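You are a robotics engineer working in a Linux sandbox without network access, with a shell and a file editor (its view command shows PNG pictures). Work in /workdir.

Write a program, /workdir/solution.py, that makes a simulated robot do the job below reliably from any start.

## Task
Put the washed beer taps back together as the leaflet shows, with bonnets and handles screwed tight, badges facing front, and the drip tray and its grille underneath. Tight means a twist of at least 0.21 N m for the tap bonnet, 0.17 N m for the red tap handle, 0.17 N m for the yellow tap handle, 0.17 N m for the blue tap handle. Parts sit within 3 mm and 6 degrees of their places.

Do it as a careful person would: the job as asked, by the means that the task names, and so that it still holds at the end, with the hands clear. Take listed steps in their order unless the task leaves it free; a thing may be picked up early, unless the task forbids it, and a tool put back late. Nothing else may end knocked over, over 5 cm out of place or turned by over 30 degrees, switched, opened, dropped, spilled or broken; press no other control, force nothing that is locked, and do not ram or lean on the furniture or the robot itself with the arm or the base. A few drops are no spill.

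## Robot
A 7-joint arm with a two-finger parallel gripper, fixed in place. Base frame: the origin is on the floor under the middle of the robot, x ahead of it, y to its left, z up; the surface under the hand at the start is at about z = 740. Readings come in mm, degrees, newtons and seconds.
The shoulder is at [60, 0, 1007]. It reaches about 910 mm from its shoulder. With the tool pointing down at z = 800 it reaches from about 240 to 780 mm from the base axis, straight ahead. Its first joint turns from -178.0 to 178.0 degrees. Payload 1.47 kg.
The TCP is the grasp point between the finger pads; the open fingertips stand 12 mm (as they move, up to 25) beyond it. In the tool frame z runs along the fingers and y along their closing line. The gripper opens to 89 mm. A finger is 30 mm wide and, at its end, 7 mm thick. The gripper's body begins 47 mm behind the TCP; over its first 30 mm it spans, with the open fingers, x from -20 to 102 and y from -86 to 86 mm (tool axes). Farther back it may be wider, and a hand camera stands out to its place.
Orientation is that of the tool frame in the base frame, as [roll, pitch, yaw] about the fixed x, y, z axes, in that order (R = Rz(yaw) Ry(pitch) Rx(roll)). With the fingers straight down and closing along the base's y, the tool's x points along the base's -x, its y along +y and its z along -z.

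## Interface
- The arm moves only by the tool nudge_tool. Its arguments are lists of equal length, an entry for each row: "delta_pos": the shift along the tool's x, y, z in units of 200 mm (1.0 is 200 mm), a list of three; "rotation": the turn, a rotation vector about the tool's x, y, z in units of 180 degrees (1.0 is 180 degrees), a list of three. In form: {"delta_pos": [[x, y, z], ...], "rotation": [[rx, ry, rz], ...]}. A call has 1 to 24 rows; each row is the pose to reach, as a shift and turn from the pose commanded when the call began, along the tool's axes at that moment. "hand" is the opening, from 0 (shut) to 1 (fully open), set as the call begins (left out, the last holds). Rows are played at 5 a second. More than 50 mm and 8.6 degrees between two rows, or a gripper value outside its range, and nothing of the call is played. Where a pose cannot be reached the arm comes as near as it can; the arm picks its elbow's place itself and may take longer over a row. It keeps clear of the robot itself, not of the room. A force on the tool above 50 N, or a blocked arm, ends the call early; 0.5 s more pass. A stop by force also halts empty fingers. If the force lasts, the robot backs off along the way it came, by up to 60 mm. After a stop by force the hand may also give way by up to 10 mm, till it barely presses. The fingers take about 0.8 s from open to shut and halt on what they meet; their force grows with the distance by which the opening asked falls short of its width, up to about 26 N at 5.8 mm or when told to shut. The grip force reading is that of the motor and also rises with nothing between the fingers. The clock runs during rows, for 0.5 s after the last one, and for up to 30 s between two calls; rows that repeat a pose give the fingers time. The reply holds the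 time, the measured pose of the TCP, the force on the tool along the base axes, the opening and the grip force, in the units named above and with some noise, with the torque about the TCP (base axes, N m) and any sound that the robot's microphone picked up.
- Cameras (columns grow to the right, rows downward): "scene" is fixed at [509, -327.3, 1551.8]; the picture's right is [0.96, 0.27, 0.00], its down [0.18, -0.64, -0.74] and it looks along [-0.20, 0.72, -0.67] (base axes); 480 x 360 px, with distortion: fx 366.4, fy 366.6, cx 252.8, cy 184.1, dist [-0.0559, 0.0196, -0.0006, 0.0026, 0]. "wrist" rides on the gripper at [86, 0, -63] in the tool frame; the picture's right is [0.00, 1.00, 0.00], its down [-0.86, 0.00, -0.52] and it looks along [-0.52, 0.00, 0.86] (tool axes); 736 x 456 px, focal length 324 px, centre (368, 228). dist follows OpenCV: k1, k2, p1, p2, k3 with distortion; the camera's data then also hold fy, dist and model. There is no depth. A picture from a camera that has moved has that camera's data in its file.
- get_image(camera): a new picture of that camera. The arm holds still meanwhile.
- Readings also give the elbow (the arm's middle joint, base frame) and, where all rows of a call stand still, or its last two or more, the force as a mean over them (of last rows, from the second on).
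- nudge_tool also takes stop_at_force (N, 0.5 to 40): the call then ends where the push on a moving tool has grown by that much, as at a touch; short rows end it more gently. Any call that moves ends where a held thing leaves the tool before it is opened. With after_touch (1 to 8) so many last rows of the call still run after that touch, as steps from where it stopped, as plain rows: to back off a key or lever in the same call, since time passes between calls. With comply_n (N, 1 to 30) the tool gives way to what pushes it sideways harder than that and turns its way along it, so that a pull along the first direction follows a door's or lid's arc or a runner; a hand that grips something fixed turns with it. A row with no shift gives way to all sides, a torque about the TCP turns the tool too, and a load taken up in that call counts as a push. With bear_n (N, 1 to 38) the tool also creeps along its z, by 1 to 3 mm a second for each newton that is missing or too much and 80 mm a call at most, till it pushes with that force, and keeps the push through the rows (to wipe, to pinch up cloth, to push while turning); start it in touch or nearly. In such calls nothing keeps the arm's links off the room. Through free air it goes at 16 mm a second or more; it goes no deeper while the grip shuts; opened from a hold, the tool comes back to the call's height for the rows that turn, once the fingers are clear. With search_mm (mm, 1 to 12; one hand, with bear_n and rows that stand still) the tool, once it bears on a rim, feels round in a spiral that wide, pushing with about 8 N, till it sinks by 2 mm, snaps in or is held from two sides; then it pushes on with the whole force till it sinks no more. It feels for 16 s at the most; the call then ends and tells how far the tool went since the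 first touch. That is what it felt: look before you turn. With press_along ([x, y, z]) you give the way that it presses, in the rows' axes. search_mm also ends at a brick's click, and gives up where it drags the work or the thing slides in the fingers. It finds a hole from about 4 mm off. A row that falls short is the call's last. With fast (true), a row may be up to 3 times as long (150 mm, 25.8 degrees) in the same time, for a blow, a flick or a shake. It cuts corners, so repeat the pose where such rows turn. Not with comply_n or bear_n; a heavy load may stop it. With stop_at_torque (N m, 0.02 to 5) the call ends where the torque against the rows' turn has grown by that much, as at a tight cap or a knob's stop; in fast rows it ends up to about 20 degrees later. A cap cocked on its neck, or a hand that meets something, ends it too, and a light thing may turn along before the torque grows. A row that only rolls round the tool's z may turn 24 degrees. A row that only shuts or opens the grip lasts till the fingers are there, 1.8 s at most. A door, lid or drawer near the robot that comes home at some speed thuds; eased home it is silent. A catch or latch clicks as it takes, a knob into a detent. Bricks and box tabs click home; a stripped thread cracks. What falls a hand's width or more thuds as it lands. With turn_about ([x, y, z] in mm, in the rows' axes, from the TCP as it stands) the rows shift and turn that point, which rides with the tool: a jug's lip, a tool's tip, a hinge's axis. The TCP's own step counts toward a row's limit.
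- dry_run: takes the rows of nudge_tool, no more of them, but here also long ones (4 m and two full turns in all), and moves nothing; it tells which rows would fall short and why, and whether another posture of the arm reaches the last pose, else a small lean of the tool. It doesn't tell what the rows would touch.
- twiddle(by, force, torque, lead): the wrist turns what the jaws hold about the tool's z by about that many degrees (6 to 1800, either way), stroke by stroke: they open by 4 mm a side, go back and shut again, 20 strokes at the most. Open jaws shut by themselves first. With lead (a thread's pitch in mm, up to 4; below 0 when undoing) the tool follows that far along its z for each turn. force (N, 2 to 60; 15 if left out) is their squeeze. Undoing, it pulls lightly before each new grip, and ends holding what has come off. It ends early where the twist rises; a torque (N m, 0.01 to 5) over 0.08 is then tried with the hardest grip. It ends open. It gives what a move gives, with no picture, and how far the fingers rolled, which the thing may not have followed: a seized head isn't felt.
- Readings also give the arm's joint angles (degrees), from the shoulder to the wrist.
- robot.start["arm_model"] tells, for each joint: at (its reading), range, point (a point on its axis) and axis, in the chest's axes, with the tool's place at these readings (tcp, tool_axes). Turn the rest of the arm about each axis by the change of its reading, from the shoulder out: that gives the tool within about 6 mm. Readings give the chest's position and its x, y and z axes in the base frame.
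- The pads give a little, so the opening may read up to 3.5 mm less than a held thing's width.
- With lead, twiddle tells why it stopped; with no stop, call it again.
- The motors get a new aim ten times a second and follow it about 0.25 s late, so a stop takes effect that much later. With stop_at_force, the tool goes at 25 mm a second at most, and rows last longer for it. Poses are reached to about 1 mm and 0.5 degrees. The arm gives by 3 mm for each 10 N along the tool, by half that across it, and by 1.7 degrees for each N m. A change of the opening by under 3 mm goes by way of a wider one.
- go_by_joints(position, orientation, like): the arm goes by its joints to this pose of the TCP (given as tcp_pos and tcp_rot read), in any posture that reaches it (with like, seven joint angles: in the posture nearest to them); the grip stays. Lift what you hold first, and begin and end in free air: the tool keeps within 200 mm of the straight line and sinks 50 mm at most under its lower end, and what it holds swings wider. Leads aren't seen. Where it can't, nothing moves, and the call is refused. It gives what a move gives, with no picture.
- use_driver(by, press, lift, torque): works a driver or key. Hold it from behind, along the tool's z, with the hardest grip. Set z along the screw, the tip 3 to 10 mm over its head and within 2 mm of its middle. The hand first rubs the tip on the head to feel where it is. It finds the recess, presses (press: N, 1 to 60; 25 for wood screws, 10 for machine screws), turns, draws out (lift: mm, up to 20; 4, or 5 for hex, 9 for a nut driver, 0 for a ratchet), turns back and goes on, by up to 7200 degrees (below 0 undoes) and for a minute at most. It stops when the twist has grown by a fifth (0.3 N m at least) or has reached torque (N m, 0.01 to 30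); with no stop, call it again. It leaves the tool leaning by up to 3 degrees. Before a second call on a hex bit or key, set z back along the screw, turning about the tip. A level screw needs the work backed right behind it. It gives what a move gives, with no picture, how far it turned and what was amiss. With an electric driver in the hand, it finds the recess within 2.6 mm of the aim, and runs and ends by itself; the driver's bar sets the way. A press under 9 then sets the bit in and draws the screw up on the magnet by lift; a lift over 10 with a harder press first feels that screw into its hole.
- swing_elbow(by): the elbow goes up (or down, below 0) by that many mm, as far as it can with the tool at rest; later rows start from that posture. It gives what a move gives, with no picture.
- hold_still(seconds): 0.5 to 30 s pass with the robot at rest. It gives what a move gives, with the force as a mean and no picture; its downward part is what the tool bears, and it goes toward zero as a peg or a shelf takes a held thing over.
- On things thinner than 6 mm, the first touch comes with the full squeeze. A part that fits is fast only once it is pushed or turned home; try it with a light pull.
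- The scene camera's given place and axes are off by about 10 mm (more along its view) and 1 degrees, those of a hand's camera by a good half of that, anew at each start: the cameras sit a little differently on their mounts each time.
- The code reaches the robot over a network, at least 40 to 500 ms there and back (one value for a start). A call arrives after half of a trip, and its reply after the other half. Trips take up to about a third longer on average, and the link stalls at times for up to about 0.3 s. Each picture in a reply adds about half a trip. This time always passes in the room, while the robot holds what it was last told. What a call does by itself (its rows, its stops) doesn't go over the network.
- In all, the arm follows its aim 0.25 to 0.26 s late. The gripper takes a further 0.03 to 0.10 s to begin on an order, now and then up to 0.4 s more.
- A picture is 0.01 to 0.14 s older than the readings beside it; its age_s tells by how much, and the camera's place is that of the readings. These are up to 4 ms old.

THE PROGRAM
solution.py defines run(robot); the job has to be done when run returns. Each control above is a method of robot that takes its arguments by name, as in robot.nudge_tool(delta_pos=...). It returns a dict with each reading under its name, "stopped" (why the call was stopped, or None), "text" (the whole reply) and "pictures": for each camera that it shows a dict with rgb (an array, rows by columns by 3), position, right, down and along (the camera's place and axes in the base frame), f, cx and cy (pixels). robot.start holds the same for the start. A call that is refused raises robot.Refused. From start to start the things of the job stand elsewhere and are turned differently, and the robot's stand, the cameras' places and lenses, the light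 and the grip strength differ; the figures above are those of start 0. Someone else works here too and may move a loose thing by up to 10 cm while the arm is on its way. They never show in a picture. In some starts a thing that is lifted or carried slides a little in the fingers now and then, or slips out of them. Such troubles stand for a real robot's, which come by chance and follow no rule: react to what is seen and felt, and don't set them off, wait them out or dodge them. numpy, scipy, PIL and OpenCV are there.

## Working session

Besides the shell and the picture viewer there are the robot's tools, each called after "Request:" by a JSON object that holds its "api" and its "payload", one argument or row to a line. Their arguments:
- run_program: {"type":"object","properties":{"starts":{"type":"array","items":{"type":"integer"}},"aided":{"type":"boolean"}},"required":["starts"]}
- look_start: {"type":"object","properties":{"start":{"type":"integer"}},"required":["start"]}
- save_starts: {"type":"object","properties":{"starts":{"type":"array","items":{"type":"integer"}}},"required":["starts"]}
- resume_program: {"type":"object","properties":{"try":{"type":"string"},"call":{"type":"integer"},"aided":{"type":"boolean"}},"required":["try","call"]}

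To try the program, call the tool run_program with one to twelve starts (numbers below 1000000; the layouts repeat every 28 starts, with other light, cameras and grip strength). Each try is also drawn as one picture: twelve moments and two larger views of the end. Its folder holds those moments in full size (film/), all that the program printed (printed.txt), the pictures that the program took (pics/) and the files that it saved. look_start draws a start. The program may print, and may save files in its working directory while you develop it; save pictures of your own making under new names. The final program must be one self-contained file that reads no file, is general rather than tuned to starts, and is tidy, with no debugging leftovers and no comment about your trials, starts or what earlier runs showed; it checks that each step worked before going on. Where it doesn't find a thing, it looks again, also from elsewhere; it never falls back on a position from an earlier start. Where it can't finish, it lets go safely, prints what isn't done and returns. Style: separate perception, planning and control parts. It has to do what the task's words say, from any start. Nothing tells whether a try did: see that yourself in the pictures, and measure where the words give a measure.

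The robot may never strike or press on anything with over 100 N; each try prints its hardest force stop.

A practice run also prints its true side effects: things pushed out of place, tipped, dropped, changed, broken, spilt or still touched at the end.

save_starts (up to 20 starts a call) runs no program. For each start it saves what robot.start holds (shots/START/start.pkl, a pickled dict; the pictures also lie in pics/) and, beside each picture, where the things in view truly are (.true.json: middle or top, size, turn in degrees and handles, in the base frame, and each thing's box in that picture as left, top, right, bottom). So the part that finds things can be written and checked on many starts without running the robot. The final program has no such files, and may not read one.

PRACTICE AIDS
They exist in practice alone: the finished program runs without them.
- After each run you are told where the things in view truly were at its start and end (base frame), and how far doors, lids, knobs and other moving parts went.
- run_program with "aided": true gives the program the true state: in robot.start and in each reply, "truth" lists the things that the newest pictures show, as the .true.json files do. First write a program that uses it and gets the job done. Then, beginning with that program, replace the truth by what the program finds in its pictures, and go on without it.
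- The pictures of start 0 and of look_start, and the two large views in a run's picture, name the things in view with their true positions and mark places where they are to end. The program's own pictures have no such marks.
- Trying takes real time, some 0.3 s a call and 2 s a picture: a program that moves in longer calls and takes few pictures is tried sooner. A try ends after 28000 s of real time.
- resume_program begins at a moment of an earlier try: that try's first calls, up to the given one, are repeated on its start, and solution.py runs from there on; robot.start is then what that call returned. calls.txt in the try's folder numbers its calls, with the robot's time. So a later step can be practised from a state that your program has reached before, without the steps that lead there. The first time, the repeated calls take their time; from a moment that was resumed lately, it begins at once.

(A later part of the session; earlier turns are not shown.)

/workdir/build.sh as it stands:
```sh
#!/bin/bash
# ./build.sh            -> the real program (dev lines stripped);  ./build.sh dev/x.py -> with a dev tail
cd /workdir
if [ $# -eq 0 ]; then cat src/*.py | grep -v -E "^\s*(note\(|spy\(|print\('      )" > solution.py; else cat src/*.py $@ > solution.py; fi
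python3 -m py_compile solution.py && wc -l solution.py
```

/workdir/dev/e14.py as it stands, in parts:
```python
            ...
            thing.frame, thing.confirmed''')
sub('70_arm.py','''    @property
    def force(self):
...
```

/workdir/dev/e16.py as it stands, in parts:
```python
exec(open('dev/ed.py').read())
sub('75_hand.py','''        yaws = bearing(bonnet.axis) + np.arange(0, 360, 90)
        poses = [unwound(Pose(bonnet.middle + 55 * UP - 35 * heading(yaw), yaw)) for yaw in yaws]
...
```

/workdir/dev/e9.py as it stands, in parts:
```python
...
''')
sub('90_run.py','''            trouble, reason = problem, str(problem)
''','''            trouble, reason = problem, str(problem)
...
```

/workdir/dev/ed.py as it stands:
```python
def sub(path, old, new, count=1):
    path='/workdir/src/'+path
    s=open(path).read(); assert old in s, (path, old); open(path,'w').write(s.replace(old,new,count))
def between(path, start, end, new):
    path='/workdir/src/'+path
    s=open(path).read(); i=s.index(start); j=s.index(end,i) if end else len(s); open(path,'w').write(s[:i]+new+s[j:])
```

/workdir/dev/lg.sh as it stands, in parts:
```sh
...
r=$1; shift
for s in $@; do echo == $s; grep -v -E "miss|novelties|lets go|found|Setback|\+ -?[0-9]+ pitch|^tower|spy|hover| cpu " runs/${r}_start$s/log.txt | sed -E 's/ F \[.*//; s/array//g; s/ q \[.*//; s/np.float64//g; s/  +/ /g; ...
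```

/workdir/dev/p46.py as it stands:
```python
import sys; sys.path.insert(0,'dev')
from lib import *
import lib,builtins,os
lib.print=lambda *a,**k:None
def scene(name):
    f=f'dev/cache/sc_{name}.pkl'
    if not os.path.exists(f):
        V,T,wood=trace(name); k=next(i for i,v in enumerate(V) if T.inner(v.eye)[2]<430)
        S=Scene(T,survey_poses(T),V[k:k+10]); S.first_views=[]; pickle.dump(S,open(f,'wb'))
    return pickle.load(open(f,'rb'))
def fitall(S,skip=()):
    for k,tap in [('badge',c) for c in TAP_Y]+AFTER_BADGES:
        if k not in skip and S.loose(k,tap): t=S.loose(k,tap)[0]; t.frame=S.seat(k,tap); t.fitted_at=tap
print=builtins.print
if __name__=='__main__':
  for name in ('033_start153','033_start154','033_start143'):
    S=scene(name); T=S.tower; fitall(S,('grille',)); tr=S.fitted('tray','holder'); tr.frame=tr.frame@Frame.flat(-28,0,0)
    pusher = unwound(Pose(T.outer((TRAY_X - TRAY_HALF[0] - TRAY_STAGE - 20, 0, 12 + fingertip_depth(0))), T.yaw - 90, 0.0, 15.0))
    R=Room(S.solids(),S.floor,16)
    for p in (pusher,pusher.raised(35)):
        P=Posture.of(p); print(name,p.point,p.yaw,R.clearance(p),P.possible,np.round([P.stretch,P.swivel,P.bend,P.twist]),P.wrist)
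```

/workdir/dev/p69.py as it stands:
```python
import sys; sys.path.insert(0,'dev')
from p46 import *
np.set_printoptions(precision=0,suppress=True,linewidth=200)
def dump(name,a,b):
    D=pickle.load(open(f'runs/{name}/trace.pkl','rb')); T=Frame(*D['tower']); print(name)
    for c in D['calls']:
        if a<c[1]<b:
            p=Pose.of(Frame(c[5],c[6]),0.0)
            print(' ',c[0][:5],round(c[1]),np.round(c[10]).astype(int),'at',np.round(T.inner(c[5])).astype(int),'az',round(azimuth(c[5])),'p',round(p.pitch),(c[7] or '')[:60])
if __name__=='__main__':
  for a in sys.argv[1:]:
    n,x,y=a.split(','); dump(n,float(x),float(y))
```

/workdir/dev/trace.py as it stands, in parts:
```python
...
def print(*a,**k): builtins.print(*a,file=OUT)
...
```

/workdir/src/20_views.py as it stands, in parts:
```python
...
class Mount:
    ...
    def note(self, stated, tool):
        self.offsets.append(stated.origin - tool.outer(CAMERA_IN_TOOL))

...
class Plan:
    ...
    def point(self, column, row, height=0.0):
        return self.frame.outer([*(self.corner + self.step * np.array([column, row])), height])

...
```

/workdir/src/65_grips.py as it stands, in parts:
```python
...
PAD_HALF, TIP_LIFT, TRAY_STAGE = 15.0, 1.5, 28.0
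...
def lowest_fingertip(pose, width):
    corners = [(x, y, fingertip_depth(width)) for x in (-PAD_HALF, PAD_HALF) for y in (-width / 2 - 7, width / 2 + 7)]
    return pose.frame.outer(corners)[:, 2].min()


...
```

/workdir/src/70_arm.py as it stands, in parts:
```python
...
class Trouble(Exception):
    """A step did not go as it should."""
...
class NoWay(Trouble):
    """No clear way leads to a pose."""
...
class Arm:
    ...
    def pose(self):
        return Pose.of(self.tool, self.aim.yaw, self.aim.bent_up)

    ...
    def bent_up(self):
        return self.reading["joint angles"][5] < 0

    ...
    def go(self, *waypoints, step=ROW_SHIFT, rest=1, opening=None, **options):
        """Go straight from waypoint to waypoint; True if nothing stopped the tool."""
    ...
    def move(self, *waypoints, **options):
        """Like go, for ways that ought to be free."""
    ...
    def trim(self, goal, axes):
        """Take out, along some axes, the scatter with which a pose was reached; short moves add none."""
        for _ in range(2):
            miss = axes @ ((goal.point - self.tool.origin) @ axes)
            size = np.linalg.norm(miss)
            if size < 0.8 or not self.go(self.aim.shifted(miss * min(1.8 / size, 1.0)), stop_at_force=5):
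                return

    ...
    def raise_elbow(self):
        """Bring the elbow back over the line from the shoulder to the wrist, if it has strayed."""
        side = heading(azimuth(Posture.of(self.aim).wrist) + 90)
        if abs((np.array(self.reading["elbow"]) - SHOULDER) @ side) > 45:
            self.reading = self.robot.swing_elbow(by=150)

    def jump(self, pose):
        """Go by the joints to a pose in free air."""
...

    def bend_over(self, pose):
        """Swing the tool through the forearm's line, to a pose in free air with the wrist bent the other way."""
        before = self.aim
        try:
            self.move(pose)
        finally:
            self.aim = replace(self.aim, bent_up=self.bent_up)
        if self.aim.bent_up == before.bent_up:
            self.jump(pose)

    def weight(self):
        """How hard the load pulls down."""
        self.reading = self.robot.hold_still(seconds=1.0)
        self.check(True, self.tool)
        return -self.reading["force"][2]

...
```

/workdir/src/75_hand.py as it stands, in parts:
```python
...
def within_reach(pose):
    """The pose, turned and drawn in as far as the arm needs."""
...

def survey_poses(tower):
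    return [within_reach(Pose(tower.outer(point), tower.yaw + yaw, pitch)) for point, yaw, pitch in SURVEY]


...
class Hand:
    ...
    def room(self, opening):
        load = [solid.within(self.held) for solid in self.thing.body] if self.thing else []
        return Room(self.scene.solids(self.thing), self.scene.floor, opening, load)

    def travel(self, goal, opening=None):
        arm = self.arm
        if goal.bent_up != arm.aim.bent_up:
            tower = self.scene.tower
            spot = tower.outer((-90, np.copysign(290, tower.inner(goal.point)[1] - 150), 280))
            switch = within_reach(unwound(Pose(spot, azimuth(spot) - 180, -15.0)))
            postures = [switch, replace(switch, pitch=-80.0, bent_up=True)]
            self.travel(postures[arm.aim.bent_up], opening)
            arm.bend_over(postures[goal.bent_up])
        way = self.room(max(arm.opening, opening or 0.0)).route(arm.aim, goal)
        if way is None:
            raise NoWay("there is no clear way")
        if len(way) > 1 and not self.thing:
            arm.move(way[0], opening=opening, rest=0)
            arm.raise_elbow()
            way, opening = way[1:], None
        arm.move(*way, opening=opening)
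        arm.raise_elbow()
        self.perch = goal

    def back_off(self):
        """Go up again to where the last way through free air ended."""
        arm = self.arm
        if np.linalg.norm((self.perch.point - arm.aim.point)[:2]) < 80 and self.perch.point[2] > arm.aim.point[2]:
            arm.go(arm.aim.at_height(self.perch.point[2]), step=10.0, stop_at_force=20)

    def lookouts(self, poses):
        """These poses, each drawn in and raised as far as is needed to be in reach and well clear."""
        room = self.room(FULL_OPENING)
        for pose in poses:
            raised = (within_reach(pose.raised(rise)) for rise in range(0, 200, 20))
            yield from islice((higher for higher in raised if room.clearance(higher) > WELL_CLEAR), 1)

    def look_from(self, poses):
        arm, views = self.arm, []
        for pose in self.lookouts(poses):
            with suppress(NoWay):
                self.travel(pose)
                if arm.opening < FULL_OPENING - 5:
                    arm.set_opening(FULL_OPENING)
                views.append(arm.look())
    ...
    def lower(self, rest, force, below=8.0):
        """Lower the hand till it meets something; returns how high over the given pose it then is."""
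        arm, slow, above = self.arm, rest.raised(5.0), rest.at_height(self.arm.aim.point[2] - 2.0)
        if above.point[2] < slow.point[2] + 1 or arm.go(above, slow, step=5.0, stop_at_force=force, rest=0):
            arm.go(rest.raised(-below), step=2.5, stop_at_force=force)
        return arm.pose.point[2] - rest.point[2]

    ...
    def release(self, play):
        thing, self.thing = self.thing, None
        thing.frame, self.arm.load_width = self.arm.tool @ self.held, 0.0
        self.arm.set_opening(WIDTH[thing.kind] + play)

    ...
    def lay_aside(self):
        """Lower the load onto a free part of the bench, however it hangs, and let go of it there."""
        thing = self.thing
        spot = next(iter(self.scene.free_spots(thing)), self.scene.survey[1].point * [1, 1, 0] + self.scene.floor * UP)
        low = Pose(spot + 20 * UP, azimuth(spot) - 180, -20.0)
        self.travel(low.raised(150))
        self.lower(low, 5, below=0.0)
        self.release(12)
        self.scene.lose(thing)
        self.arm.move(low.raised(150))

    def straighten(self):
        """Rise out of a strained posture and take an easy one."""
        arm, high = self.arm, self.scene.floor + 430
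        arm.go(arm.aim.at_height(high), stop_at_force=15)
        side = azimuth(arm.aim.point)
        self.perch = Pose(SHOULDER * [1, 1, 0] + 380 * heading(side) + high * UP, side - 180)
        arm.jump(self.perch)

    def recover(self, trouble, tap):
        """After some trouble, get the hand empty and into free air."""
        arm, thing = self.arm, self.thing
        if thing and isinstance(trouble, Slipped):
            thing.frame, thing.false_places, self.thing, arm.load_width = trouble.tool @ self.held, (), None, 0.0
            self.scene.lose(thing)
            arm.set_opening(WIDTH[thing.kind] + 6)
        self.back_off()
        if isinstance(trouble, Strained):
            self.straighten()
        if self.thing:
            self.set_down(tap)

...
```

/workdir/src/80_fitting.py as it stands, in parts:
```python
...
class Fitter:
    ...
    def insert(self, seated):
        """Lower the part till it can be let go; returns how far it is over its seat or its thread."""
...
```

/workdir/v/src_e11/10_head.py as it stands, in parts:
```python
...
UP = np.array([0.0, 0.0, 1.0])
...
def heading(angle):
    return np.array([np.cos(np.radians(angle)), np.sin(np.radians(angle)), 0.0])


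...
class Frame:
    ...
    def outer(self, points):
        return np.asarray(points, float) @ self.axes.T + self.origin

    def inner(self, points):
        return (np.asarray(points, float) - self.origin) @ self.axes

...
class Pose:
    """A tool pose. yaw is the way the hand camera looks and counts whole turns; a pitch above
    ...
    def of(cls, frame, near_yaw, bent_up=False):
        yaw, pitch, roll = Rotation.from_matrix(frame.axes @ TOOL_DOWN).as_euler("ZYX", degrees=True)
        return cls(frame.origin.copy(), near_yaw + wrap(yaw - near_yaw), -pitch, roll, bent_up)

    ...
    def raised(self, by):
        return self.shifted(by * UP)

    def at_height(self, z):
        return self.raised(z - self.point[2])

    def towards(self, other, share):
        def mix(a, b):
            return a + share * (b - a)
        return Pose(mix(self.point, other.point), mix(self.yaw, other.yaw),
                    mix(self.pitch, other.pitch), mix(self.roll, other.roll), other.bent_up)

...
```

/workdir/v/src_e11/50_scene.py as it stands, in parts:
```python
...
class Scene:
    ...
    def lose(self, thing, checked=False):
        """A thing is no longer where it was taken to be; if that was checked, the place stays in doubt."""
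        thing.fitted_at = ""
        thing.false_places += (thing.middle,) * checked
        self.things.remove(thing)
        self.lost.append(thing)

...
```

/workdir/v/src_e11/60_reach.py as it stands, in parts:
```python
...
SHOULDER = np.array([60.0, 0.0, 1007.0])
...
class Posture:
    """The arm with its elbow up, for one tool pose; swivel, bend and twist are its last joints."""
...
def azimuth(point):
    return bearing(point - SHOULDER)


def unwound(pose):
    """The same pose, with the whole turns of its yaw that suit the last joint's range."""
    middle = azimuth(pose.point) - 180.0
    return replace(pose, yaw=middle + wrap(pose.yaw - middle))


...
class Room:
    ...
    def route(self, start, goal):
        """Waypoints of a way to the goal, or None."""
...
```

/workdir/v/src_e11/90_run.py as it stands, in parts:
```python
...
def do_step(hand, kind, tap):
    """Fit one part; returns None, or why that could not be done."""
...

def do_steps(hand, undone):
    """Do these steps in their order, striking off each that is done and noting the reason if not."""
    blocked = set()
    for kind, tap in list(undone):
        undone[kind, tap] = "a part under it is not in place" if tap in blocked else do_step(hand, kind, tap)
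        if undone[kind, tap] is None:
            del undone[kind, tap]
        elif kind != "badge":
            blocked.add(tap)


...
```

```bash
cd /workdir; cat > dev/e17.py <<'E'
exec(open('dev/ed.py').read())
between('75_hand.py','    def travel','    def back_off','''    def travel(self, goal, opening=None):
        """Go through free air to a pose; if a joint comes to its end, go on from an easier posture."""
        try:
            self.follow_route(goal, opening)
        except Strained:
            note(self.arm, "STRAINED")
            self.straighten()
            self.follow_route(goal, opening)

    def follow_route(self, goal, opening):
        arm = self.arm
        arm.aim = replace(arm.aim, bent_up=arm.bent_up)
        if goal.bent_up != arm.bent_up:
            tower = self.scene.tower
            spot = tower.outer((-90, np.copysign(290, tower.inner(goal.point)[1] - 150), 280))
            switch = within_reach(unwound(Pose(spot, azimuth(spot) - 180, -15.0)))
            postures = [switch, replace(switch, pitch=-80.0, bent_up=True)]
            self.follow_route(postures[arm.bent_up], opening)
            arm.move(postures[goal.bent_up])
            if arm.bent_up != goal.bent_up:
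                arm.jump(postures[goal.bent_up])
        way = self.room(max(arm.opening, opening or 0.0)).route(arm.aim, goal)
        if way is None:
            raise NoWay("there is no clear way")
        *early, last = in_stages(arm.aim, way, early_pause=not self.thing)
        for stage in early + [last]:
            arm.move(*stage, opening=opening, rest=int(stage is last))
            arm.raise_elbow()
            opening = None
        self.perch = goal

    def straighten(self):
        """Draw the hand in to a spot high over the bench, and take an easy posture there."""
        arm, side = self.arm, azimuth(self.arm.aim.point)
        for radius, height, pitch in ((340, 440, 0.0), (480, 490, -20.0), (380, 400, 0.0)):
            hub = Pose(SHOULDER * [1, 1, 0] + radius * heading(side) + (self.scene.floor + height) * UP, side - 180, pitch)
            way = self.room(arm.opening).route(replace(arm.aim, bent_up=False), hub)
            if way is None:
                arm.go(arm.aim.at_height(hub.point[2]), stop_at_force=15)
            for stage in in_stages(arm.aim, way, early_pause=True) if way else ():
                arm.go(*stage)
                arm.raise_elbow()
            with suppress(arm.robot.Refused):
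                self.perch = hub
                return arm.jump(hub)
        raise Trouble("the arm does not get out of a strained posture")

''')
between('75_hand.py','''    def straighten(self):
        """Rise out''','    def recover','')
sub('75_hand.py','''def survey_poses''','''def in_stages(start, way, early_pause):
    """A way, cut into stages between which the elbow is seen to: it strays when a leaning tool turns."""
    stages = [[]]
    for index, (before, after) in enumerate(zip([start] + way, way)):
        lean = np.radians(max(abs(before.pitch), abs(after.pitch)))
        count = 1 + int(abs(after.yaw - before.yaw) * np.sin(lean) / 45)
        for step in range(count):
            stages += [[]] if step or early_pause and index == 1 else []
            stages[-1].append(before.towards(after, (step + 1) / count))
    return stages


def survey_poses''')
between('70_arm.py','    def bend_over','    def weight','')
sub('70_arm.py','return Pose.of(self.tool, self.aim.yaw, self.aim.bent_up)','return Pose.of(self.tool, self.aim.yaw, self.bent_up)')
sub('70_arm.py','return self.reading["joint angles"][5] < 0','return bool(self.reading["joint angles"][5] < 0)')
sub('75_hand.py','''        low = Pose(spot + 20 * UP, azimuth(spot) - 180, -20.0)
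        self.travel(low.raised(150))
        self.lower(low, 5, below=0.0)
        self.release(12)
        self.scene.lose(thing)
        self.arm.move(low.raised(150))''','''        above = Pose(spot + 150 * UP, azimuth(spot) - 180, -20.0)
        self.travel(above)
        self.lower(above.raised(-70), 5, below=lowest_fingertip(above, self.arm.opening) - spot[2] - 70 - TIP_LIFT)
        self.release(12)
        self.scene.lose(thing)
        self.arm.move(above)''')
between('90_run.py','def do_steps','def run','''def do_steps(hand, undone, last_round):
    """Do these steps in their order, striking off each that is done and noting the reason if not.

    Handles would bar the way to the badges' sockets, so they wait for a badge till the last round.
    """
    blocked = set()
    for kind, tap in list(undone):
        waits = kind == "handle" and not last_round and any(other == "badge" for other, _ in undone)
        undone[kind, tap] = "a part before it is not in place" if waits or tap in blocked else do_step(hand, kind, tap)
        if undone[kind, tap] is None:
            del undone[kind, tap]
        elif kind != "badge":
            blocked.add(tap)


''')
sub('90_run.py','''    for _ in range(2):
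        do_steps(hand, undone)''','''    for last_round in (False, True):
        do_steps(hand, undone, last_round)''')
E
python3 dev/e17.py; python3 - <<'E'
import sys; sys.path.insert(0,'dev')
from lib import *
for r,h,p in ((340, 440, 0.0), (480, 490, -20.0), (380, 400, 0.0),(480,450,-30),(500,450,-60),(480,400,-50)):
  for b in (False,True):
    P=Posture.of(Pose(np.array([60+r,0,740+h]),-180,p,bent_up=b)); print(r,h,p,b,P.possible,np.round([P.stretch,P.swivel,P.bend,P.twist]))
E
```

```text
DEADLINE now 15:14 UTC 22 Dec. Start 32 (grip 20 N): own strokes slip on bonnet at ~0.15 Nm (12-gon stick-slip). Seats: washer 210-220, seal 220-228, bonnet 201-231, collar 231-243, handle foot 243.
Rings that snag at stud top drop home on release. Red handle on blue stud did not engage a thread.
resume_program diverges when force stops were involved (relative rows) - avoid.
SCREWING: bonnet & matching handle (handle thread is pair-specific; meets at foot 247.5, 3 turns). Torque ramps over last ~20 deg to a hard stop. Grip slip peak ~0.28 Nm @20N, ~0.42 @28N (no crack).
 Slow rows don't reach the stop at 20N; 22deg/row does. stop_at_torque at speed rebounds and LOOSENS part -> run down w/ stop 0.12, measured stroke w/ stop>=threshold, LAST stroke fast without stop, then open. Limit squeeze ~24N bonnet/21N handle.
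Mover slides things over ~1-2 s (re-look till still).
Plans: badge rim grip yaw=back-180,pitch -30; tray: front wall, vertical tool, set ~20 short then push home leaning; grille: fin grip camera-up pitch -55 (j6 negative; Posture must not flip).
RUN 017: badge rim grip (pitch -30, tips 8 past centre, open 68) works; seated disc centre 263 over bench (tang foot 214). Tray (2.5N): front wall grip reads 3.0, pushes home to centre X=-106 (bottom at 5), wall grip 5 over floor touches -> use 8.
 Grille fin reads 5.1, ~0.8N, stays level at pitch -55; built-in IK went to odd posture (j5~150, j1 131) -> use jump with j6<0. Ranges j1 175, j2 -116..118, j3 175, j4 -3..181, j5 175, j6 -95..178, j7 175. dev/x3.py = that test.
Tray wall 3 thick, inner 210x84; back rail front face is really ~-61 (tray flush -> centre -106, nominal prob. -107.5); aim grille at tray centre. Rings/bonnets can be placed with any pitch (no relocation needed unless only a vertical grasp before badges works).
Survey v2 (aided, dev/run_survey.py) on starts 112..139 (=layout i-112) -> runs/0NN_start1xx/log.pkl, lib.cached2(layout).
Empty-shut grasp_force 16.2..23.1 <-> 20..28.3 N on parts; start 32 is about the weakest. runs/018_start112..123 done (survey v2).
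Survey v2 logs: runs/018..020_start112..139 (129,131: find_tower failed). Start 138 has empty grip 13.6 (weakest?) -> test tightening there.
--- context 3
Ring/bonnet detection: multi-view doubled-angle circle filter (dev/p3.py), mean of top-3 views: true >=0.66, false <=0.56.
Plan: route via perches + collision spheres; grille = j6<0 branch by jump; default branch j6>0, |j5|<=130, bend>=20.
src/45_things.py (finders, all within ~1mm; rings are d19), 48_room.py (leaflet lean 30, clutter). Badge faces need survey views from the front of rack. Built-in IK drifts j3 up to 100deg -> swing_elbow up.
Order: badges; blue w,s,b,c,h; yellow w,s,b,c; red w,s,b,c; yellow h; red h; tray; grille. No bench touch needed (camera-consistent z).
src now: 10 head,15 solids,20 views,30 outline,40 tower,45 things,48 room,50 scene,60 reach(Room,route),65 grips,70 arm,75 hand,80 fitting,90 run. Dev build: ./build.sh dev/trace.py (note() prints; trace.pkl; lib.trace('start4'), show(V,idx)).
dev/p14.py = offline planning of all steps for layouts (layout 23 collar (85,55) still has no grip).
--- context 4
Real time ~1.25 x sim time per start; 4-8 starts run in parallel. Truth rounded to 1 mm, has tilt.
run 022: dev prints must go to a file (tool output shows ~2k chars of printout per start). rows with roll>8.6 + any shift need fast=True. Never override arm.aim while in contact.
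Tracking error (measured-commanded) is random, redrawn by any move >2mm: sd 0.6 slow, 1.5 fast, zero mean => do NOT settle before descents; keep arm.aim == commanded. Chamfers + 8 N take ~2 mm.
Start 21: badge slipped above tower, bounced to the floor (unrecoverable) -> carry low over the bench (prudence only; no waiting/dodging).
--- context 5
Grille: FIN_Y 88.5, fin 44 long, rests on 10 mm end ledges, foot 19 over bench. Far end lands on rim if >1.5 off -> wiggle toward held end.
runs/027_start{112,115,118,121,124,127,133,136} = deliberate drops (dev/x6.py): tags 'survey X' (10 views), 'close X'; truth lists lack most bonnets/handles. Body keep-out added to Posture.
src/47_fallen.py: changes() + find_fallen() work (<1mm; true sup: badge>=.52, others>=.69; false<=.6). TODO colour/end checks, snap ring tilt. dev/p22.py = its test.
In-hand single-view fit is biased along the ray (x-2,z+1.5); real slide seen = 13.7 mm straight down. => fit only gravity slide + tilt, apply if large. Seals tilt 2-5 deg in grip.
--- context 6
340 440 0.0 False True [496.   0.  99.   0.]
340 440 0.0 True False [ 591.  180. -100. -180.]
480 490 -20.0 False True [538.   0.  79.   0.]
480 490 -20.0 True False [ 670. -180. -103. -180.]
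380 400 0.0 False True [486.   0.  91.   0.]
380 400 0.0 True False [ 593.  180.  -95. -180.]
480 450 -30 False True [462.   0.  58.   0.]
480 450 -30 True False [ 606. -180.  -74. -180.]
500 450 -60 False False [346.   0.  11.  -0.]
500 450 -60 True False [ 494. -180.  -30. -180.]
480 400 -50 False True [336.   0.  20.  -0.]
480 400 -50 True False [ 488. -180.  -36. -180.]
```

```bash
cd /workdir; python3 - <<'E'
exec(open('dev/ed.py').read())
sub('75_hand.py','(480, 490, -20.0)','(480, 450, -45.0)')
sub('75_hand.py','''        *early, last = in_stages(arm.aim, way, early_pause=not self.thing)
        for stage in early + [last]:
            arm.move(*stage, opening=opening, rest=int(stage is last))''','''        stages = in_stages(arm.aim, way, early_pause=not self.thing)
        for stage in stages:
            arm.move(*stage, opening=opening, rest=int(stage is stages[-1]))''')
E
./build.sh dev/trace.py dev/x8.py
```

```text
2932 solution.py
```

Request:
{"api": "run_program", "payload": {
  "starts": [147,155,160,176],
  "aided": true
}}

```text
start 147: the program ran to its end; ended at 1567 s after 688 calls; force stops 0; side effects: tap cup on the floor; picture: runs/041_start147/film.png
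truly, at the start (base frame, mm): ball washer middle [373.0, -469.0, 745.0], turned 131.0 degrees; seal ring middle [140.0, -474.0, 744.0], turned 34.0 degrees; brass collar middle [238.0, -569.0, 746.0], turned -113.0 degrees; red badge middle [671.0, -102.0, 785.0], turned -137.0 degrees; ball washer middle [334.0, -485.0, 745.0], turned 94.0 degrees; seal ring middle [196.0, -520.0, 744.0], turned -116.0 degrees; brass collar middle [232.0, -426.0, 746.0], turned 124.0 degrees; yellow badge middle [726.0, -160.0, 785.0], turned -137.0 degrees; ball washer middle [371.0, -569.0, 745.0], turned 63.0 degrees; seal ring middle [222.0, -627.0, 744.0], turned -65.0 degrees; brass collar middle [342.0, -734.0, 746.0], turned -35.0 degrees; blue badge middle [616.0, -43.0, 785.0], turned -137.0 degrees; drip tray middle [374.0, -298.0, 752.0], turned -130.0 degrees; drip grille middle [440.0, -624.0, 751.0], turned -136.0 degrees; tap bonnet middle [411.0, -516.0, 755.0], turned -38.0 degrees; red tap handle middle [632.0, -246.0, 796.0], turned 13.0 degrees
truly, at the end (base frame, mm): brass collar middle [543.0, -380.0, 977.0], turned -116.0 degrees; red badge middle [846.0, -449.0, 746.0], turned -79.0 degrees; seal ring middle [196.0, -520.0, 744.0], turned -116.0 degrees; brass collar middle [490.0, -434.0, 977.0], turned 130.0 degrees; yellow badge middle [594.0, -431.0, 993.0], turned -135.0 degrees; brass collar middle [342.0, -734.0, 746.0], turned -35.0 degrees; blue badge middle [540.0, -485.0, 993.0], turned -134.0 degrees; drip tray middle [519.0, -357.0, 757.0], turned -135.0 degrees; drip grille middle [519.0, -355.0, 770.0], turned -135.0 degrees; tap bonnet middle [411.0, -516.0, 755.0], turned -38.0 degrees; red tap handle middle [632.0, -246.0, 796.0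], turned 13.0 degrees; tap bonnet middle [543.0, -381.0, 956.0], turned 156.0 degrees; yellow tap handle middle [543.0, -381.0, 1025.0], turned 49.0 degrees; tap bonnet middle [489.0, -434.0, 956.0], turned 83.0 degrees; blue tap handle middle [489.0, -434.0, 1025.0], turned 41.0 degrees; handle rest middle [633.0, -229.0, 754.0], turned -124.0 degrees

start 155: the program ran to its end; ended at 2278 s after 1144 calls; force stops 0; side effects: none; picture: runs/041_start155/film.png
truly, at the start (base frame, mm): ball washer middle [516.0, 253.0, 745.0], turned 29.0 degrees; seal ring middle [484.0, 442.0, 744.0], turned -64.0 degrees; brass collar middle [632.0, 284.0, 746.0], turned -127.0 degrees; red badge middle [154.0, 728.0, 785.0], turned -52.0 degrees; ball washer middle [373.0, 357.0, 745.0], turned 146.0 degrees; seal ring middle [422.0, 312.0, 744.0], turned -76.0 degrees; brass collar middle [440.0, 183.0, 746.0], turned 35.0 degrees; yellow badge middle [217.0, 777.0, 785.0], turned -52.0 degrees; ball washer middle [661.0, 229.0, 745.0], turned -18.0 degrees; seal ring middle [543.0, 312.0, 744.0], turned -41.0 degrees; brass collar middle [549.0, 153.0, 746.0], turned 38.0 degrees; blue badge middle [90.0, 679.0, 785.0], turned -52.0 degrees; drip tray middle [246.0, 436.0, 752.0], turned -36.0 degrees; drip grille middle [633.0, 444.0, 751.0], turned -46.0 degrees; tap bonnet middle [481.0, 343.0, 755.0], turned 123.0 degrees; red tap handle middle [196.0, 626.0, 796.0], turned 136.0 degrees
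truly, at the end (base frame, mm): brass collar middle [434.0, 490.0, 977.0], turned -125.0 degrees; red badge middle [378.0, 648.0, 993.0], turned -45.0 degrees; brass collar middle [381.0, 543.0, 977.0], turned 33.0 degrees; yellow badge middle [431.0, 594.0, 993.0], turned -45.0 degrees; brass collar middle [327.0, 597.0, 977.0], turned -88.0 degrees; blue badge middle [485.0, 540.0, 993.0], turned -45.0 degrees; drip tray middle [356.0, 519.0, 757.0], turned -45.0 degrees; drip grille middle [356.0, 518.0, 770.0], turned -45.0 degrees; tap bonnet middle [434.0, 489.0, 956.0], turned 117.0 degrees; red tap handle middle [327.0, 597.0, 1025.0], turned 19.0 degrees; tap bonnet middle [327.0, 597.0, 956.0], turned 128.0 degrees; yellow tap handle middle [380.0, 543.0, 1025.0], turned 114.0 degrees; tap bonnet middle [380.0, 543.0, 956.0], turned -126.0 degrees; blue tap handle middle [434.0, 489.0, 1025.0], turned 91.0 degrees; handle rest middle [196.0, 626.0, 754.0], turned -44.0 degrees; badge rest middle [154.0, 728.0, 750.0], turned 38.0 degrees

start 160: the program ran to its end; ended at 2344 s after 1130 calls; force stops 0; side effects: none; picture: runs/041_start160/film.png
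truly, at the start (base frame, mm): ball washer middle [696.0, 305.0, 745.0], turned -47.0 degrees; seal ring middle [586.0, 137.0, 744.0], turned 49.0 degrees; brass collar middle [649.0, 146.0, 746.0], turned 132.0 degrees; red badge middle [311.0, 717.0, 785.0], turned -47.0 degrees; ball washer middle [673.0, 188.0, 745.0], turned 7.0 degrees; seal ring middle [556.0, 375.0, 744.0], turned -59.0 degrees; brass collar middle [503.0, 187.0, 746.0], turned -36.0 degrees; yellow badge middle [369.0, 772.0, 785.0], turned -47.0 degrees; ball washer middle [582.0, 348.0, 745.0], turned -143.0 degrees; seal ring middle [557.0, 210.0, 744.0], turned -136.0 degrees; brass collar middle [614.0, 188.0, 746.0], turned 38.0 degrees; blue badge middle [252.0, 663.0, 785.0], turned -47.0 degrees; drip tray middle [383.0, 382.0, 752.0], turned -48.0 degrees; drip grille middle [750.0, 369.0, 751.0], turned -43.0 degrees; tap bonnet middle [604.0, 396.0, 755.0], turned 154.0 degrees; red tap handle middle [295.0, 554.0, 796.0], turned 128.0 degrees
truly, at the end (base frame, mm): brass collar middle [541.0, 454.0, 977.0], turned 135.0 degrees; red badge middle [483.0, 612.0, 993.0], turned -45.0 degrees; brass collar middle [432.0, 562.0, 977.0], turned -114.0 degrees; yellow badge middle [538.0, 558.0, 993.0], turned -45.0 degrees; brass collar middle [487.0, 508.0, 977.0], turned 45.0 degrees; blue badge middle [591.0, 505.0, 993.0], turned -45.0 degrees; drip tray middle [463.0, 483.0, 757.0], turned -45.0 degrees; drip grille middle [463.0, 483.0, 770.0], turned -45.0 degrees; tap bonnet middle [433.0, 561.0, 956.0], turned 8.0 degrees; red tap handle middle [433.0, 561.0, 1025.0], turned 35.0 degrees; tap bonnet middle [540.0, 454.0, 956.0], turned 147.0 degrees; yellow tap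 handle middle [486.0, 508.0, 1025.0], turned 170.0 degrees; tap bonnet middle [486.0, 508.0, 956.0], turned 90.0 degrees; blue tap handle middle [540.0, 454.0, 1025.0], turned -157.0 degrees; handle rest middle [295.0, 554.0, 754.0], turned -52.0 degrees; badge rest middle [311.0, 717.0, 750.0], turned 43.0 degrees

start 176: the program ran to its end; ended at 1827 s after 796 calls; force stops 0; side effects: none; picture: runs/041_start176/film.png
truly, at the start (base frame, mm): ball washer middle [669.0, 205.0, 745.0], turned 62.0 degrees; seal ring middle [432.0, 329.0, 744.0], turned 47.0 degrees; brass collar middle [517.0, 232.0, 746.0], turned -129.0 degrees; red badge middle [136.0, 638.0, 785.0], turned -33.0 degrees; ball washer middle [384.0, 332.0, 745.0], turned 37.0 degrees; seal ring middle [634.0, 266.0, 744.0], turned -31.0 degrees; brass collar middle [476.0, 177.0, 746.0], turned -77.0 degrees; yellow badge middle [180.0, 705.0, 785.0], turned -33.0 degrees; ball washer middle [547.0, 258.0, 745.0], turned -147.0 degrees; seal ring middle [602.0, 108.0, 744.0], turned 132.0 degrees; brass collar middle [594.0, 218.0, 746.0], turned 36.0 degrees; blue badge middle [92.0, 571.0, 785.0], turned -33.0 degrees; drip tray middle [269.0, 431.0, 752.0], turned -36.0 degrees; drip grille middle [700.0, 365.0, 751.0], turned -49.0 degrees; tap bonnet middle [513.0, 374.0, 755.0], turned 107.0 degrees; red tap handle middle [335.0, 680.0, 796.0], turned 126.0 degrees
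truly, at the end (base frame, mm): brass collar middle [362.0, 561.0, 977.0], turned 136.0 degrees; red badge middle [413.0, 612.0, 993.0], turned -45.0 degrees; brass collar middle [416.0, 507.0, 977.0], turned -82.0 degrees; yellow badge middle [467.0, 558.0, 993.0], turned -44.0 degrees; brass collar middle [470.0, 455.0, 977.0], turned 34.0 degrees; blue badge middle [521.0, 505.0, 993.0], turned -45.0 degrees; drip tray middle [390.0, 484.0, 757.0], turned -45.0 degrees; drip grille middle [390.0, 484.0, 770.0], turned -45.0 degrees; tap bonnet middle [362.0, 561.0, 956.0], turned -89.0 degrees; red tap handle middle [362.0, 561.0, 1025.0], turned 147.0 degrees; tap bonnet middle [416.0, 508.0, 956.0], turned -170.0 degrees; yellow tap handle middle [416.0, 508.0, 1025.0], turned -129.0 degrees; tap bonnet middle [470.0, 454.0, 956.0], turned 61.0 degrees; blue tap handle middle [470.0, 454.0, 1025.0], turned -161.0 degrees; badge rest middle [136.0, 638.0, 750.0], turned 56.0 degrees; handle rest middle [335.0, 680.0, 754.0], turned -54.0 degrees
```

```bash
cd /workdir; for s in 147 155 160 176; do echo == $s; grep -E "SETUP|TROUBLE|Not done|All parts|CRASH|Error|DETOUR|SET DOWN|LAY|STRAINED" runs/041_start$s/log.txt | sed -E 's/ F \[.*//; s/  +/ /g; s/ pitch .*//; s/\.[0-9]?([], ])/\1/g; s/ axis.*//' | cut -c1-110; done
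```

```text
== 147
 [14] 102s SETUP tipped red badge
 [20] 210s SETUP tipped blue badge
 [20] 212s STRAINED
 [44] 622s TROUBLE it slipped out of the fingers at [-71 -1 302]
 [62] 746s TROUBLE it slipped out of the fingers at [-80 -0 309]
SETUP impossible washer
 DETOUR washer [1 0 0 ] False None 0s
 [78] 1001s TROUBLE it is out of reach at [-71 0 301]
 [108] 1180s TROUBLE the fingers shut to 0 mm on it at [-105 286 49]
 DETOUR washer [-0 0 0] False None 0s
 [137] 1348s TROUBLE it is out of reach at [-232 284 170 ]
 DETOUR washer [-0 0 0] False None 0s
 [150] 1544s TROUBLE it is out of reach at [-125 88 81]
Not done: the washer (red), because it is out of reach.
Not done: the seal (red), because a part before it is not in place.
Not done: the bonnet (red), because a part before it is not in place.
Not done: the collar (red), because a part before it is not in place.
Not done: the handle (red), because a part before it is not in place.
== 155
 [13] 76s SETUP tipped blue badge
 [21] 186s SETUP tipped red badge
 [84] 552s TROUBLE it does not go in at [-20 77 279]
 [86] 567s SET DOWN [-235 -255 6]
 [135] 1106s SETUP washer at [-135 -0 9]
 [153] 1288s SETUP bonnet at [-160 -285 14]
 [181] 1420s LAY ASIDE
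 [181] 1436s TROUBLE it had to be taken into the open first at [-220 -238 150]
 [197] 1613s SETUP collar at [-250 -330 9]
 [201] 1647s LAY ASIDE
 [201] 1666s TROUBLE it had to be taken into the open first at [-219 -237 148 ]
 [212] 1823s SETUP red handle at [-250 -330 12]
 [218] 1901s TROUBLE it slipped out of the fingers at [-75 77 333]
All parts are in place, and the bonnets and handles are tight.
== 160
 [13] 85s SETUP tipped red badge
 [21] 161s SETUP tipped blue badge
 DETOUR blue badge [ 0 -0 0 ] False (-55, False, 10) 3s
 [45] 322s SET DOWN [-265 300 6]
 [79] 865s TROUBLE it slipped out of the fingers at [-206 -314 54]
 [84] 895s TROUBLE it slipped out of the fingers at [-161 -93 320]
 [101] 1020s SETUP washer at [-100 -50 9]
 [109] 1172s SETUP bonnet at [-160 -255 15]
 [120] 1247s TROUBLE it slipped out of the fingers at [-158 -255 76]
 [156] 1458s LAY ASIDE
 [156] 1475s TROUBLE it had to be taken into the open first at [-219 -345 150]
 [168] 1565s TROUBLE it slipped out of the fingers at [-210 -210 197]
 [199] 1847s SETUP collar at [-265 -240 9]
 [203] 1882s LAY ASIDE
 [203] 1901s TROUBLE it had to be taken into the open first at [-265 -239 151 ]
 [214] 2097s SETUP red handle at [-265 -315 12]
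All parts are in place, and the bonnets and handles are tight.
== 176
 [13] 84s SETUP tipped red badge
 [19] 154s SETUP tipped blue badge
 [48] 584s TROUBLE it is no longer where it was at [ -80 -238 185]
 [68] 844s SETUP washer at [-135 -50 9]
 [76] 982s SETUP bonnet at [-135 -50 19]
 [89] 1198s SETUP collar at [-235 -240 9]
 [93] 1232s LAY ASIDE
 [93] 1250s TROUBLE it had to be taken into the open first at [-235 -240 151]
 [104] 1452s SETUP red handle at [-280 -330 12]
 [116] 1616s TROUBLE it slipped out of the fingers at [-177 -0 63]
 [127] 1734s TROUBLE it slipped out of the fingers at [-149 -145 104 ]
All parts are in place, and the bonnets and handles are tight.
```

```bash
cd /workdir; sed -E 's/ Tz [-0-9.]+//; s/array//g; s/np.float64//g; s/  +/ /g' runs/041_start147/log.txt > v/l.txt; sed -n 5,24p v/l.txt | cut -c1-165; echo ...; grep -n -A32 "^washer yellow" v/l.txt | head -48 | cut -c1-150; python3 dev/p69.py 041_start147,150,225
```

```text
 [14] 90s holds [-178.8 288. 45. ] axis [0. 0. 1.] yaw -182 pitch -30 q [ 4 23 -10 112 -37 27 72] F [0.8, -0.5, -0.5] w 57.8 27.8 
 [14] 102s SETUP tipped red badge F [-0.2, 0.7, 1.1] w 67.8 0.1 
 sighting (([-193.5, -259.7, 6. ]), ([ 0.5, -0.9, 0.1]), True) 0.81
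 [17] 115s found [-193.5 -259.7 6. ] axis [ 0.5 -0.9 0.1] F [-0.2, 0.9, 0.3] w 88.6 0.0 
badge red cpu 26
 hover [-0.1 -0.5 0. ] [-0. -0. 0.8] 0.56
 [18] 128s miss [0.1 0.8 0.9] F [0.1, 0.1, -0.1] w 71.8 0.1 
 [18] 134s holds [-193.4 -259.9 6. ] axis [ 0.5 -0.9 0.1] yaw -178 pitch 23 q [-65 41 3 85 -8 77 -16] F [0.6, -0.3, -1.2] w 57.2 27.7 
 in hand off [-0.3 -0.3 -0.6] tilt 4
 [19] 145s catches at 14.2 off [ 0.8 -1.3] turn 0 F [-0.4, 0.6, 0.8] w 57.2 27.5 in row 6: the force on the tool 
 [19] 148s catches at 14.1 off [ 1.8 -1.2] turn 0 F [1.1, -0.7, -0.1] w 57.2 27.7 in row 4: the force on the tool 
 [19] 152s catches at 14.4 off [-0.4 -0.1] turn 0 F [-0.2, -0.6, 0.3] w 57.2 27.6 in row 4: the force on the tool 
 [19] 155s catches at 14.2 off [-0.4 2.7] turn 0 F [1.0, -0.2, 0.8] w 57.2 27.4 in row 4: the force on the tool 
 [19] 159s catches at 14.1 off [-0.2 -1.7] turn 0 F [-0.3, -0.4, 0.1] w 57.2 27.9 in row 4: the force on the tool 
 [19] 163s catches at 14.1 off [ 0.3 -2. ] turn 3 F [0.5, 0.2, 0.7] w 57.2 27.7 in row 4: the force on the tool 
 [19] 167s catches at 13.9 off [-0.9 1.6] turn -3 F [0.3, -0.2, -0.2] w 57.2 28.0 in row 4: the force on the tool 
 [19] 171s catches at 13.7 off [1.9 1. ] turn 0 F [-0.5, -0.4, 0.5] w 57.2 28.1 in row 4: the force on the tool 
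 [19] 174s catches at 12.9 off [-1.1 -0.2] turn 0 F [0.8, 0.1, -0.6] w 57.2 27.4 in row 4: the force on the tool 
 [19] 179s rests at -0.3 off [-0.9 -0.6] turn 0 F [0.1, -1.1, 1.3] w 57.2 27.5 in row 6: the force on the tool 
 [19] 179s lets go off [-0.9 -0.6 -0.3] F [0.1, -1.1, 1.3] w 57.2 27.5 in row 6: the force on the tool 
...
115:washer yellow cpu 38
116- hover [-0.3 -0.4 0. ] [ 0. 0. -0.] 0.61
117- [44] 613s miss [-0.3 0.3 -0.2] F [0.0, -0.2, 0.3] w 30.6 0.1 
118- [44] 617s holds [ -60.7 -254.8 5. ] axis [0. 0. 1.] yaw -135 pitch 0 q [-49 48 -17 79 14 56 -69] F [-0.9, -0.1, 0.0] w 18.6 27.6 
119- SOUND 622s heard: thud, thud
120-Setback with the washer (yellow): it slipped out of the fingers.
121- [44] 622s TROUBLE it slipped out of the fingers at [-71.1 -1.1 302.6] F [-0.5, 0.1, -1.4] w 0.0 22.7 
122- spy []
123- sighting None 0.22
124- novelties [([185.9, 168.9]), ([-182.2, 163.5]), ([-90.2, 288.3]), ([-176.4, 290.4]), ([-249.7, 294.5])]
125- sighting (([194.7, 172.3, 6.8]), ([1. , 0.3, 0. ]), True) 0.66
126- [61] 721s found [194.7 172.3 6.8] axis [1. 0.3 0. ] F [0.3, 0.2, 0.3] w 88.4 0.1 
127:washer yellow cpu 48
128- hover [-0.1 -0.4 0. ] [ 0. 0. -0.] 0.63
129- [62] 738s miss [ 0.1 0.1 -0.2] F [0.9, 0.2, 0.4] w 30.8 0.1 
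130- [62] 741s holds [-129.9 -182.5 5. ] axis [0. 0. 1.] yaw -155 pitch 0 q [-46 31 -11 105 8 44 -42] F [1.1, -0.2, 0.1] w 18.8 27.7 
131- SOUND 746s heard: thud, thud
132-Setback with the washer (yellow): it slipped out of the fingers.
133- [62] 746s TROUBLE it slipped out of the fingers at [-80.6 -0.7 309.6] F [0.4, 0.7, -0.4] w 0.0 22.9 in row 23: the held thing left t
134- spy []
135- [63] 765s inspect by pinch 9.2 F [1.3, -2.7, -0.7] w 9.2 27.7 
136- sighting (([-141.7, -1. , 10.9]), ([0., 0., 1.]), True) 0.99
137- [68] 819s found [-141.7 -1. 10.9] axis [0. 0. 1.] F [-0.3, 0.9, -0.6] w 88.8 0.0 
138:washer yellow cpu 52
139- hover [-0.4 -0.6 0. ] [0. 0. 0.] 0.87
140- [69] 832s miss [-0.2 0. -0.1] F [-0.1, 0.1, 0.3] w 31.3 0.0 
141- [69] 836s holds [-141.6 -1.4 10.9] axis [0. 0. 1.] yaw -235 pitch -30 q [-15 25 -16 119 -41 34 105] F [0.5, -0.9, -0.3] w 19.0 28.8 
142- in hand off [ 0.7 -0.4 -0.6] tilt 0
143- [70] 846s rests at 0.7 off [0.2 0.5] turn 0 F [0.1, 0.1, 0.7] w 18.6 27.7 in row 6: the force on the tool 
144- [70] 846s lets go off [0.2 0.5 0.7] F [0.1, 0.1, 0.7] w 18.6 27.7 in row 6: the force on the tool 
145-seal yellow cpu 54
146- hover [-0.2 -0.2 0. ] [ 0. 0. -0.] 0.99
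147- [71] 863s miss [-1.5 -1.1 1. ] F [-0.7, -1.0, -0.5] w 30.6 0.0 in row 7: the force on the tool 
148- [71] 868s holds [-125.3 -400.9 4. ] axis [0. 0. 1.] yaw -155 pitch 0 q [-62 47 -18 79 16 56 -64] F [-0.2, 0.6, -0.4] w 18.4 27.7 
149- in hand off [ 0.3 -0.1 -0.7] tilt 1
150- [72] 879s rests at -0.5 off [ 0.1 -1.2] turn 0 F [0.1, 0.7, 0.0] w 18.4 27.7 in row 7: the force on the tool 
151- [72] 879s lets go off [ 0.1 -1.2 -0.5] F [0.1, 0.7, 0.0] w 18.4 27.7 in row 7: the force on the tool 
152-bonnet yellow cpu 55
153- hover [-0.1 -1.2 0. ] [ 0. 0. -0.] 0.85
154- [73] 893s miss [-0.3 0.8 0.6] F [0.2, 0.7, 0.4] w 41.3 0.1 
155- [73] 899s holds [-116.9 -276.5 15. ] axis [0. 0. 1.] yaw -135 pitch -0 q [-51 36 -17 94 12 52 -72] F [-0.7, 0.1, -0.7] w 30.0 27.4 
156- [74] 912s rests at 0.3 off [ 0.4 -0.3] turn 0 F [0.3, -0.1, 0.8] w 30.0 27.8 in row 7: the force on the tool 
157- [74] 915s 0 + 140 pitch -0 F [1.6, -2.2, -3.0] w 30.0 28.5 
158- [74] 915s lets go off [ 0.8 -0.3 4.3] F [1.6, -2.2, -3.0] w 30.0 28.5 
159- [74] 922s 140 + 140 pitch -0 F [2.0, -2.7, 0.0] w 29.7 27.8 
160- [74] 928s 280 + 140 pitch -0 F [-0.5, -0.7, 1.0] w 29.2 27.1 
161- [74] 935s 420 + 140 pitch -0 F [2.1, -2.0, 0.3] w 30.1 27.9 
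162- [74] 941s 560 + 140 pitch -0 F [2.8, -1.4, 0.3] w 29.7 27.8 
041_start147
  play 150 [-162  -26  120  106  -88    1   97] at [-22  77 281] az -32 p -58 
  play 152 [-161  -28  118  106  -90    0  101] at [-21  76 277] az -32 p -59 stopped in row 4: the force on the tool changed by as much a
  play 154 [-161  -27  119  106  -87    0   98] at [-21  78 282] az -32 p -59 
  play 155 [-160  -29  117  105  -90   -1  102] at [-21  79 277] az -32 p -59 stopped in row 4: the force on the tool changed by as much a
  play 157 [-161  -28  118  106  -86   -1   96] at [-20  74 282] az -32 p -58 
  play 159 [-160  -30  115  105  -93   -2  105] at [-21  74 277] az -32 p -59 stopped in row 4: the force on the tool changed by as much a
  play 161 [-164  -28  119  102 -104   -4  113] at [-21  73 281] az -33 p -58 
  play 163 [-165  -28  121  102 -106   -3  114] at [-20  74 277] az -32 p -58 stopped in row 4: the force on the tool changed by as much a
  play 165 [-159  -27  118  107  -78    4   90] at [-20  78 283] az -32 p -58 
  play 167 [-158  -30  115  107  -80    1   94] at [-22  78 277] az -32 p -59 stopped in row 4: the force on the tool changed by as much a
  play 169 [-158  -31  113  106  -83   -3   96] at [-19  76 281] az -32 p -58 
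  play 171 [-157  -33  111  106  -84   -5   99] at [-19  77 277] az -32 p -59 stopped in row 4: the force on the tool changed by as much a
  play 172 [-157  -32  111  106  -85   -5   98] at [-22  74 282] az -32 p -58 
  play 174 [-155  -37  107  104  -91   -9  109] at [-22  76 276] az -32 p -59 stopped in row 4: the force on the tool changed by as much a
  play 176 [-156  -31  112  107  -83   -4   96] at [-22  76 281] az -32 p -58 
  play 177 [-154  -41  103  106  -80  -13  102] at [-22  75 268] az -32 p -58 
  play 179 [-152  -47   98  107  -75  -18  102] at [-22  75 263] az -32 p -59 stopped in row 6: the force on the tool changed by as much a
  play 181 [-152  -47   98  107  -75  -18  102] at [-22  76 262] az -32 p -59 
  play 183 [-159  -22  117  108  -72    2   79] at [-22  77 318] az -32 p -58 
  play 184 [-148  -13  112  114  -80    9   82] at [-56  81 332] az -31 p -59 
  raise 185 [-148  -13  112  114  -80   10   82] at [-56  81 332] az -31 p -58 
  play 189 [-136  -19  135  126  -25   21   71] at [-268  292  121] az -4 p -30 
  raise 190 [-158  -15  158  125  -40   25   82] at [-268  291  122] az -4 p -30 
  play 194 [-145  -26  144  126  -32   15   79] at [-266  291   67] az -4 p -30 
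  play 196 [-145  -26  144  126  -32   15   79] at [-266  291   68] az -4 p -30 
  play 199 [-144  -16  144  126  -32   24   75] at [-266  291  129] az -4 p -30 
  play 205 [-175  -43  114  117   18   47  -96] at [-203 -237   89] az -64 p 25 
  play 206 [-175  -63  105  111   43   55 -114] at [-191 -269   76] az -67 p 25 
  raise 207 [-175  -63  105  111   43   55 -114] at [-192 -269   76] az -67 p 25 
  play 209 [-175  -63  105  111   43   55 -114] at [-192 -269   76] az -67 p 25 
  play 210 [-173  -59   99  109   38   61 -114] at [-189 -268  134] az -67 p 25 
  play 212 [-176  -68   92  106   52   73 -120] at [-189 -270  141] az -67 p 19 
  play 216 [-154  -49   44  101   35  114  -39] at [-369 -197  440] az -67 p 0 
  raise 218 [-95 -25  20 104   8  99  -9] at [-369 -198  439] az -67 p 0 
  play 223 [-62  14  -8 111  17  53 -82] at [-181 -268  169] az -66 p -12 
  play 225 [-62  14  -9 111  17  53 -82] at [-181 -268  169] az -66 p -12 
```

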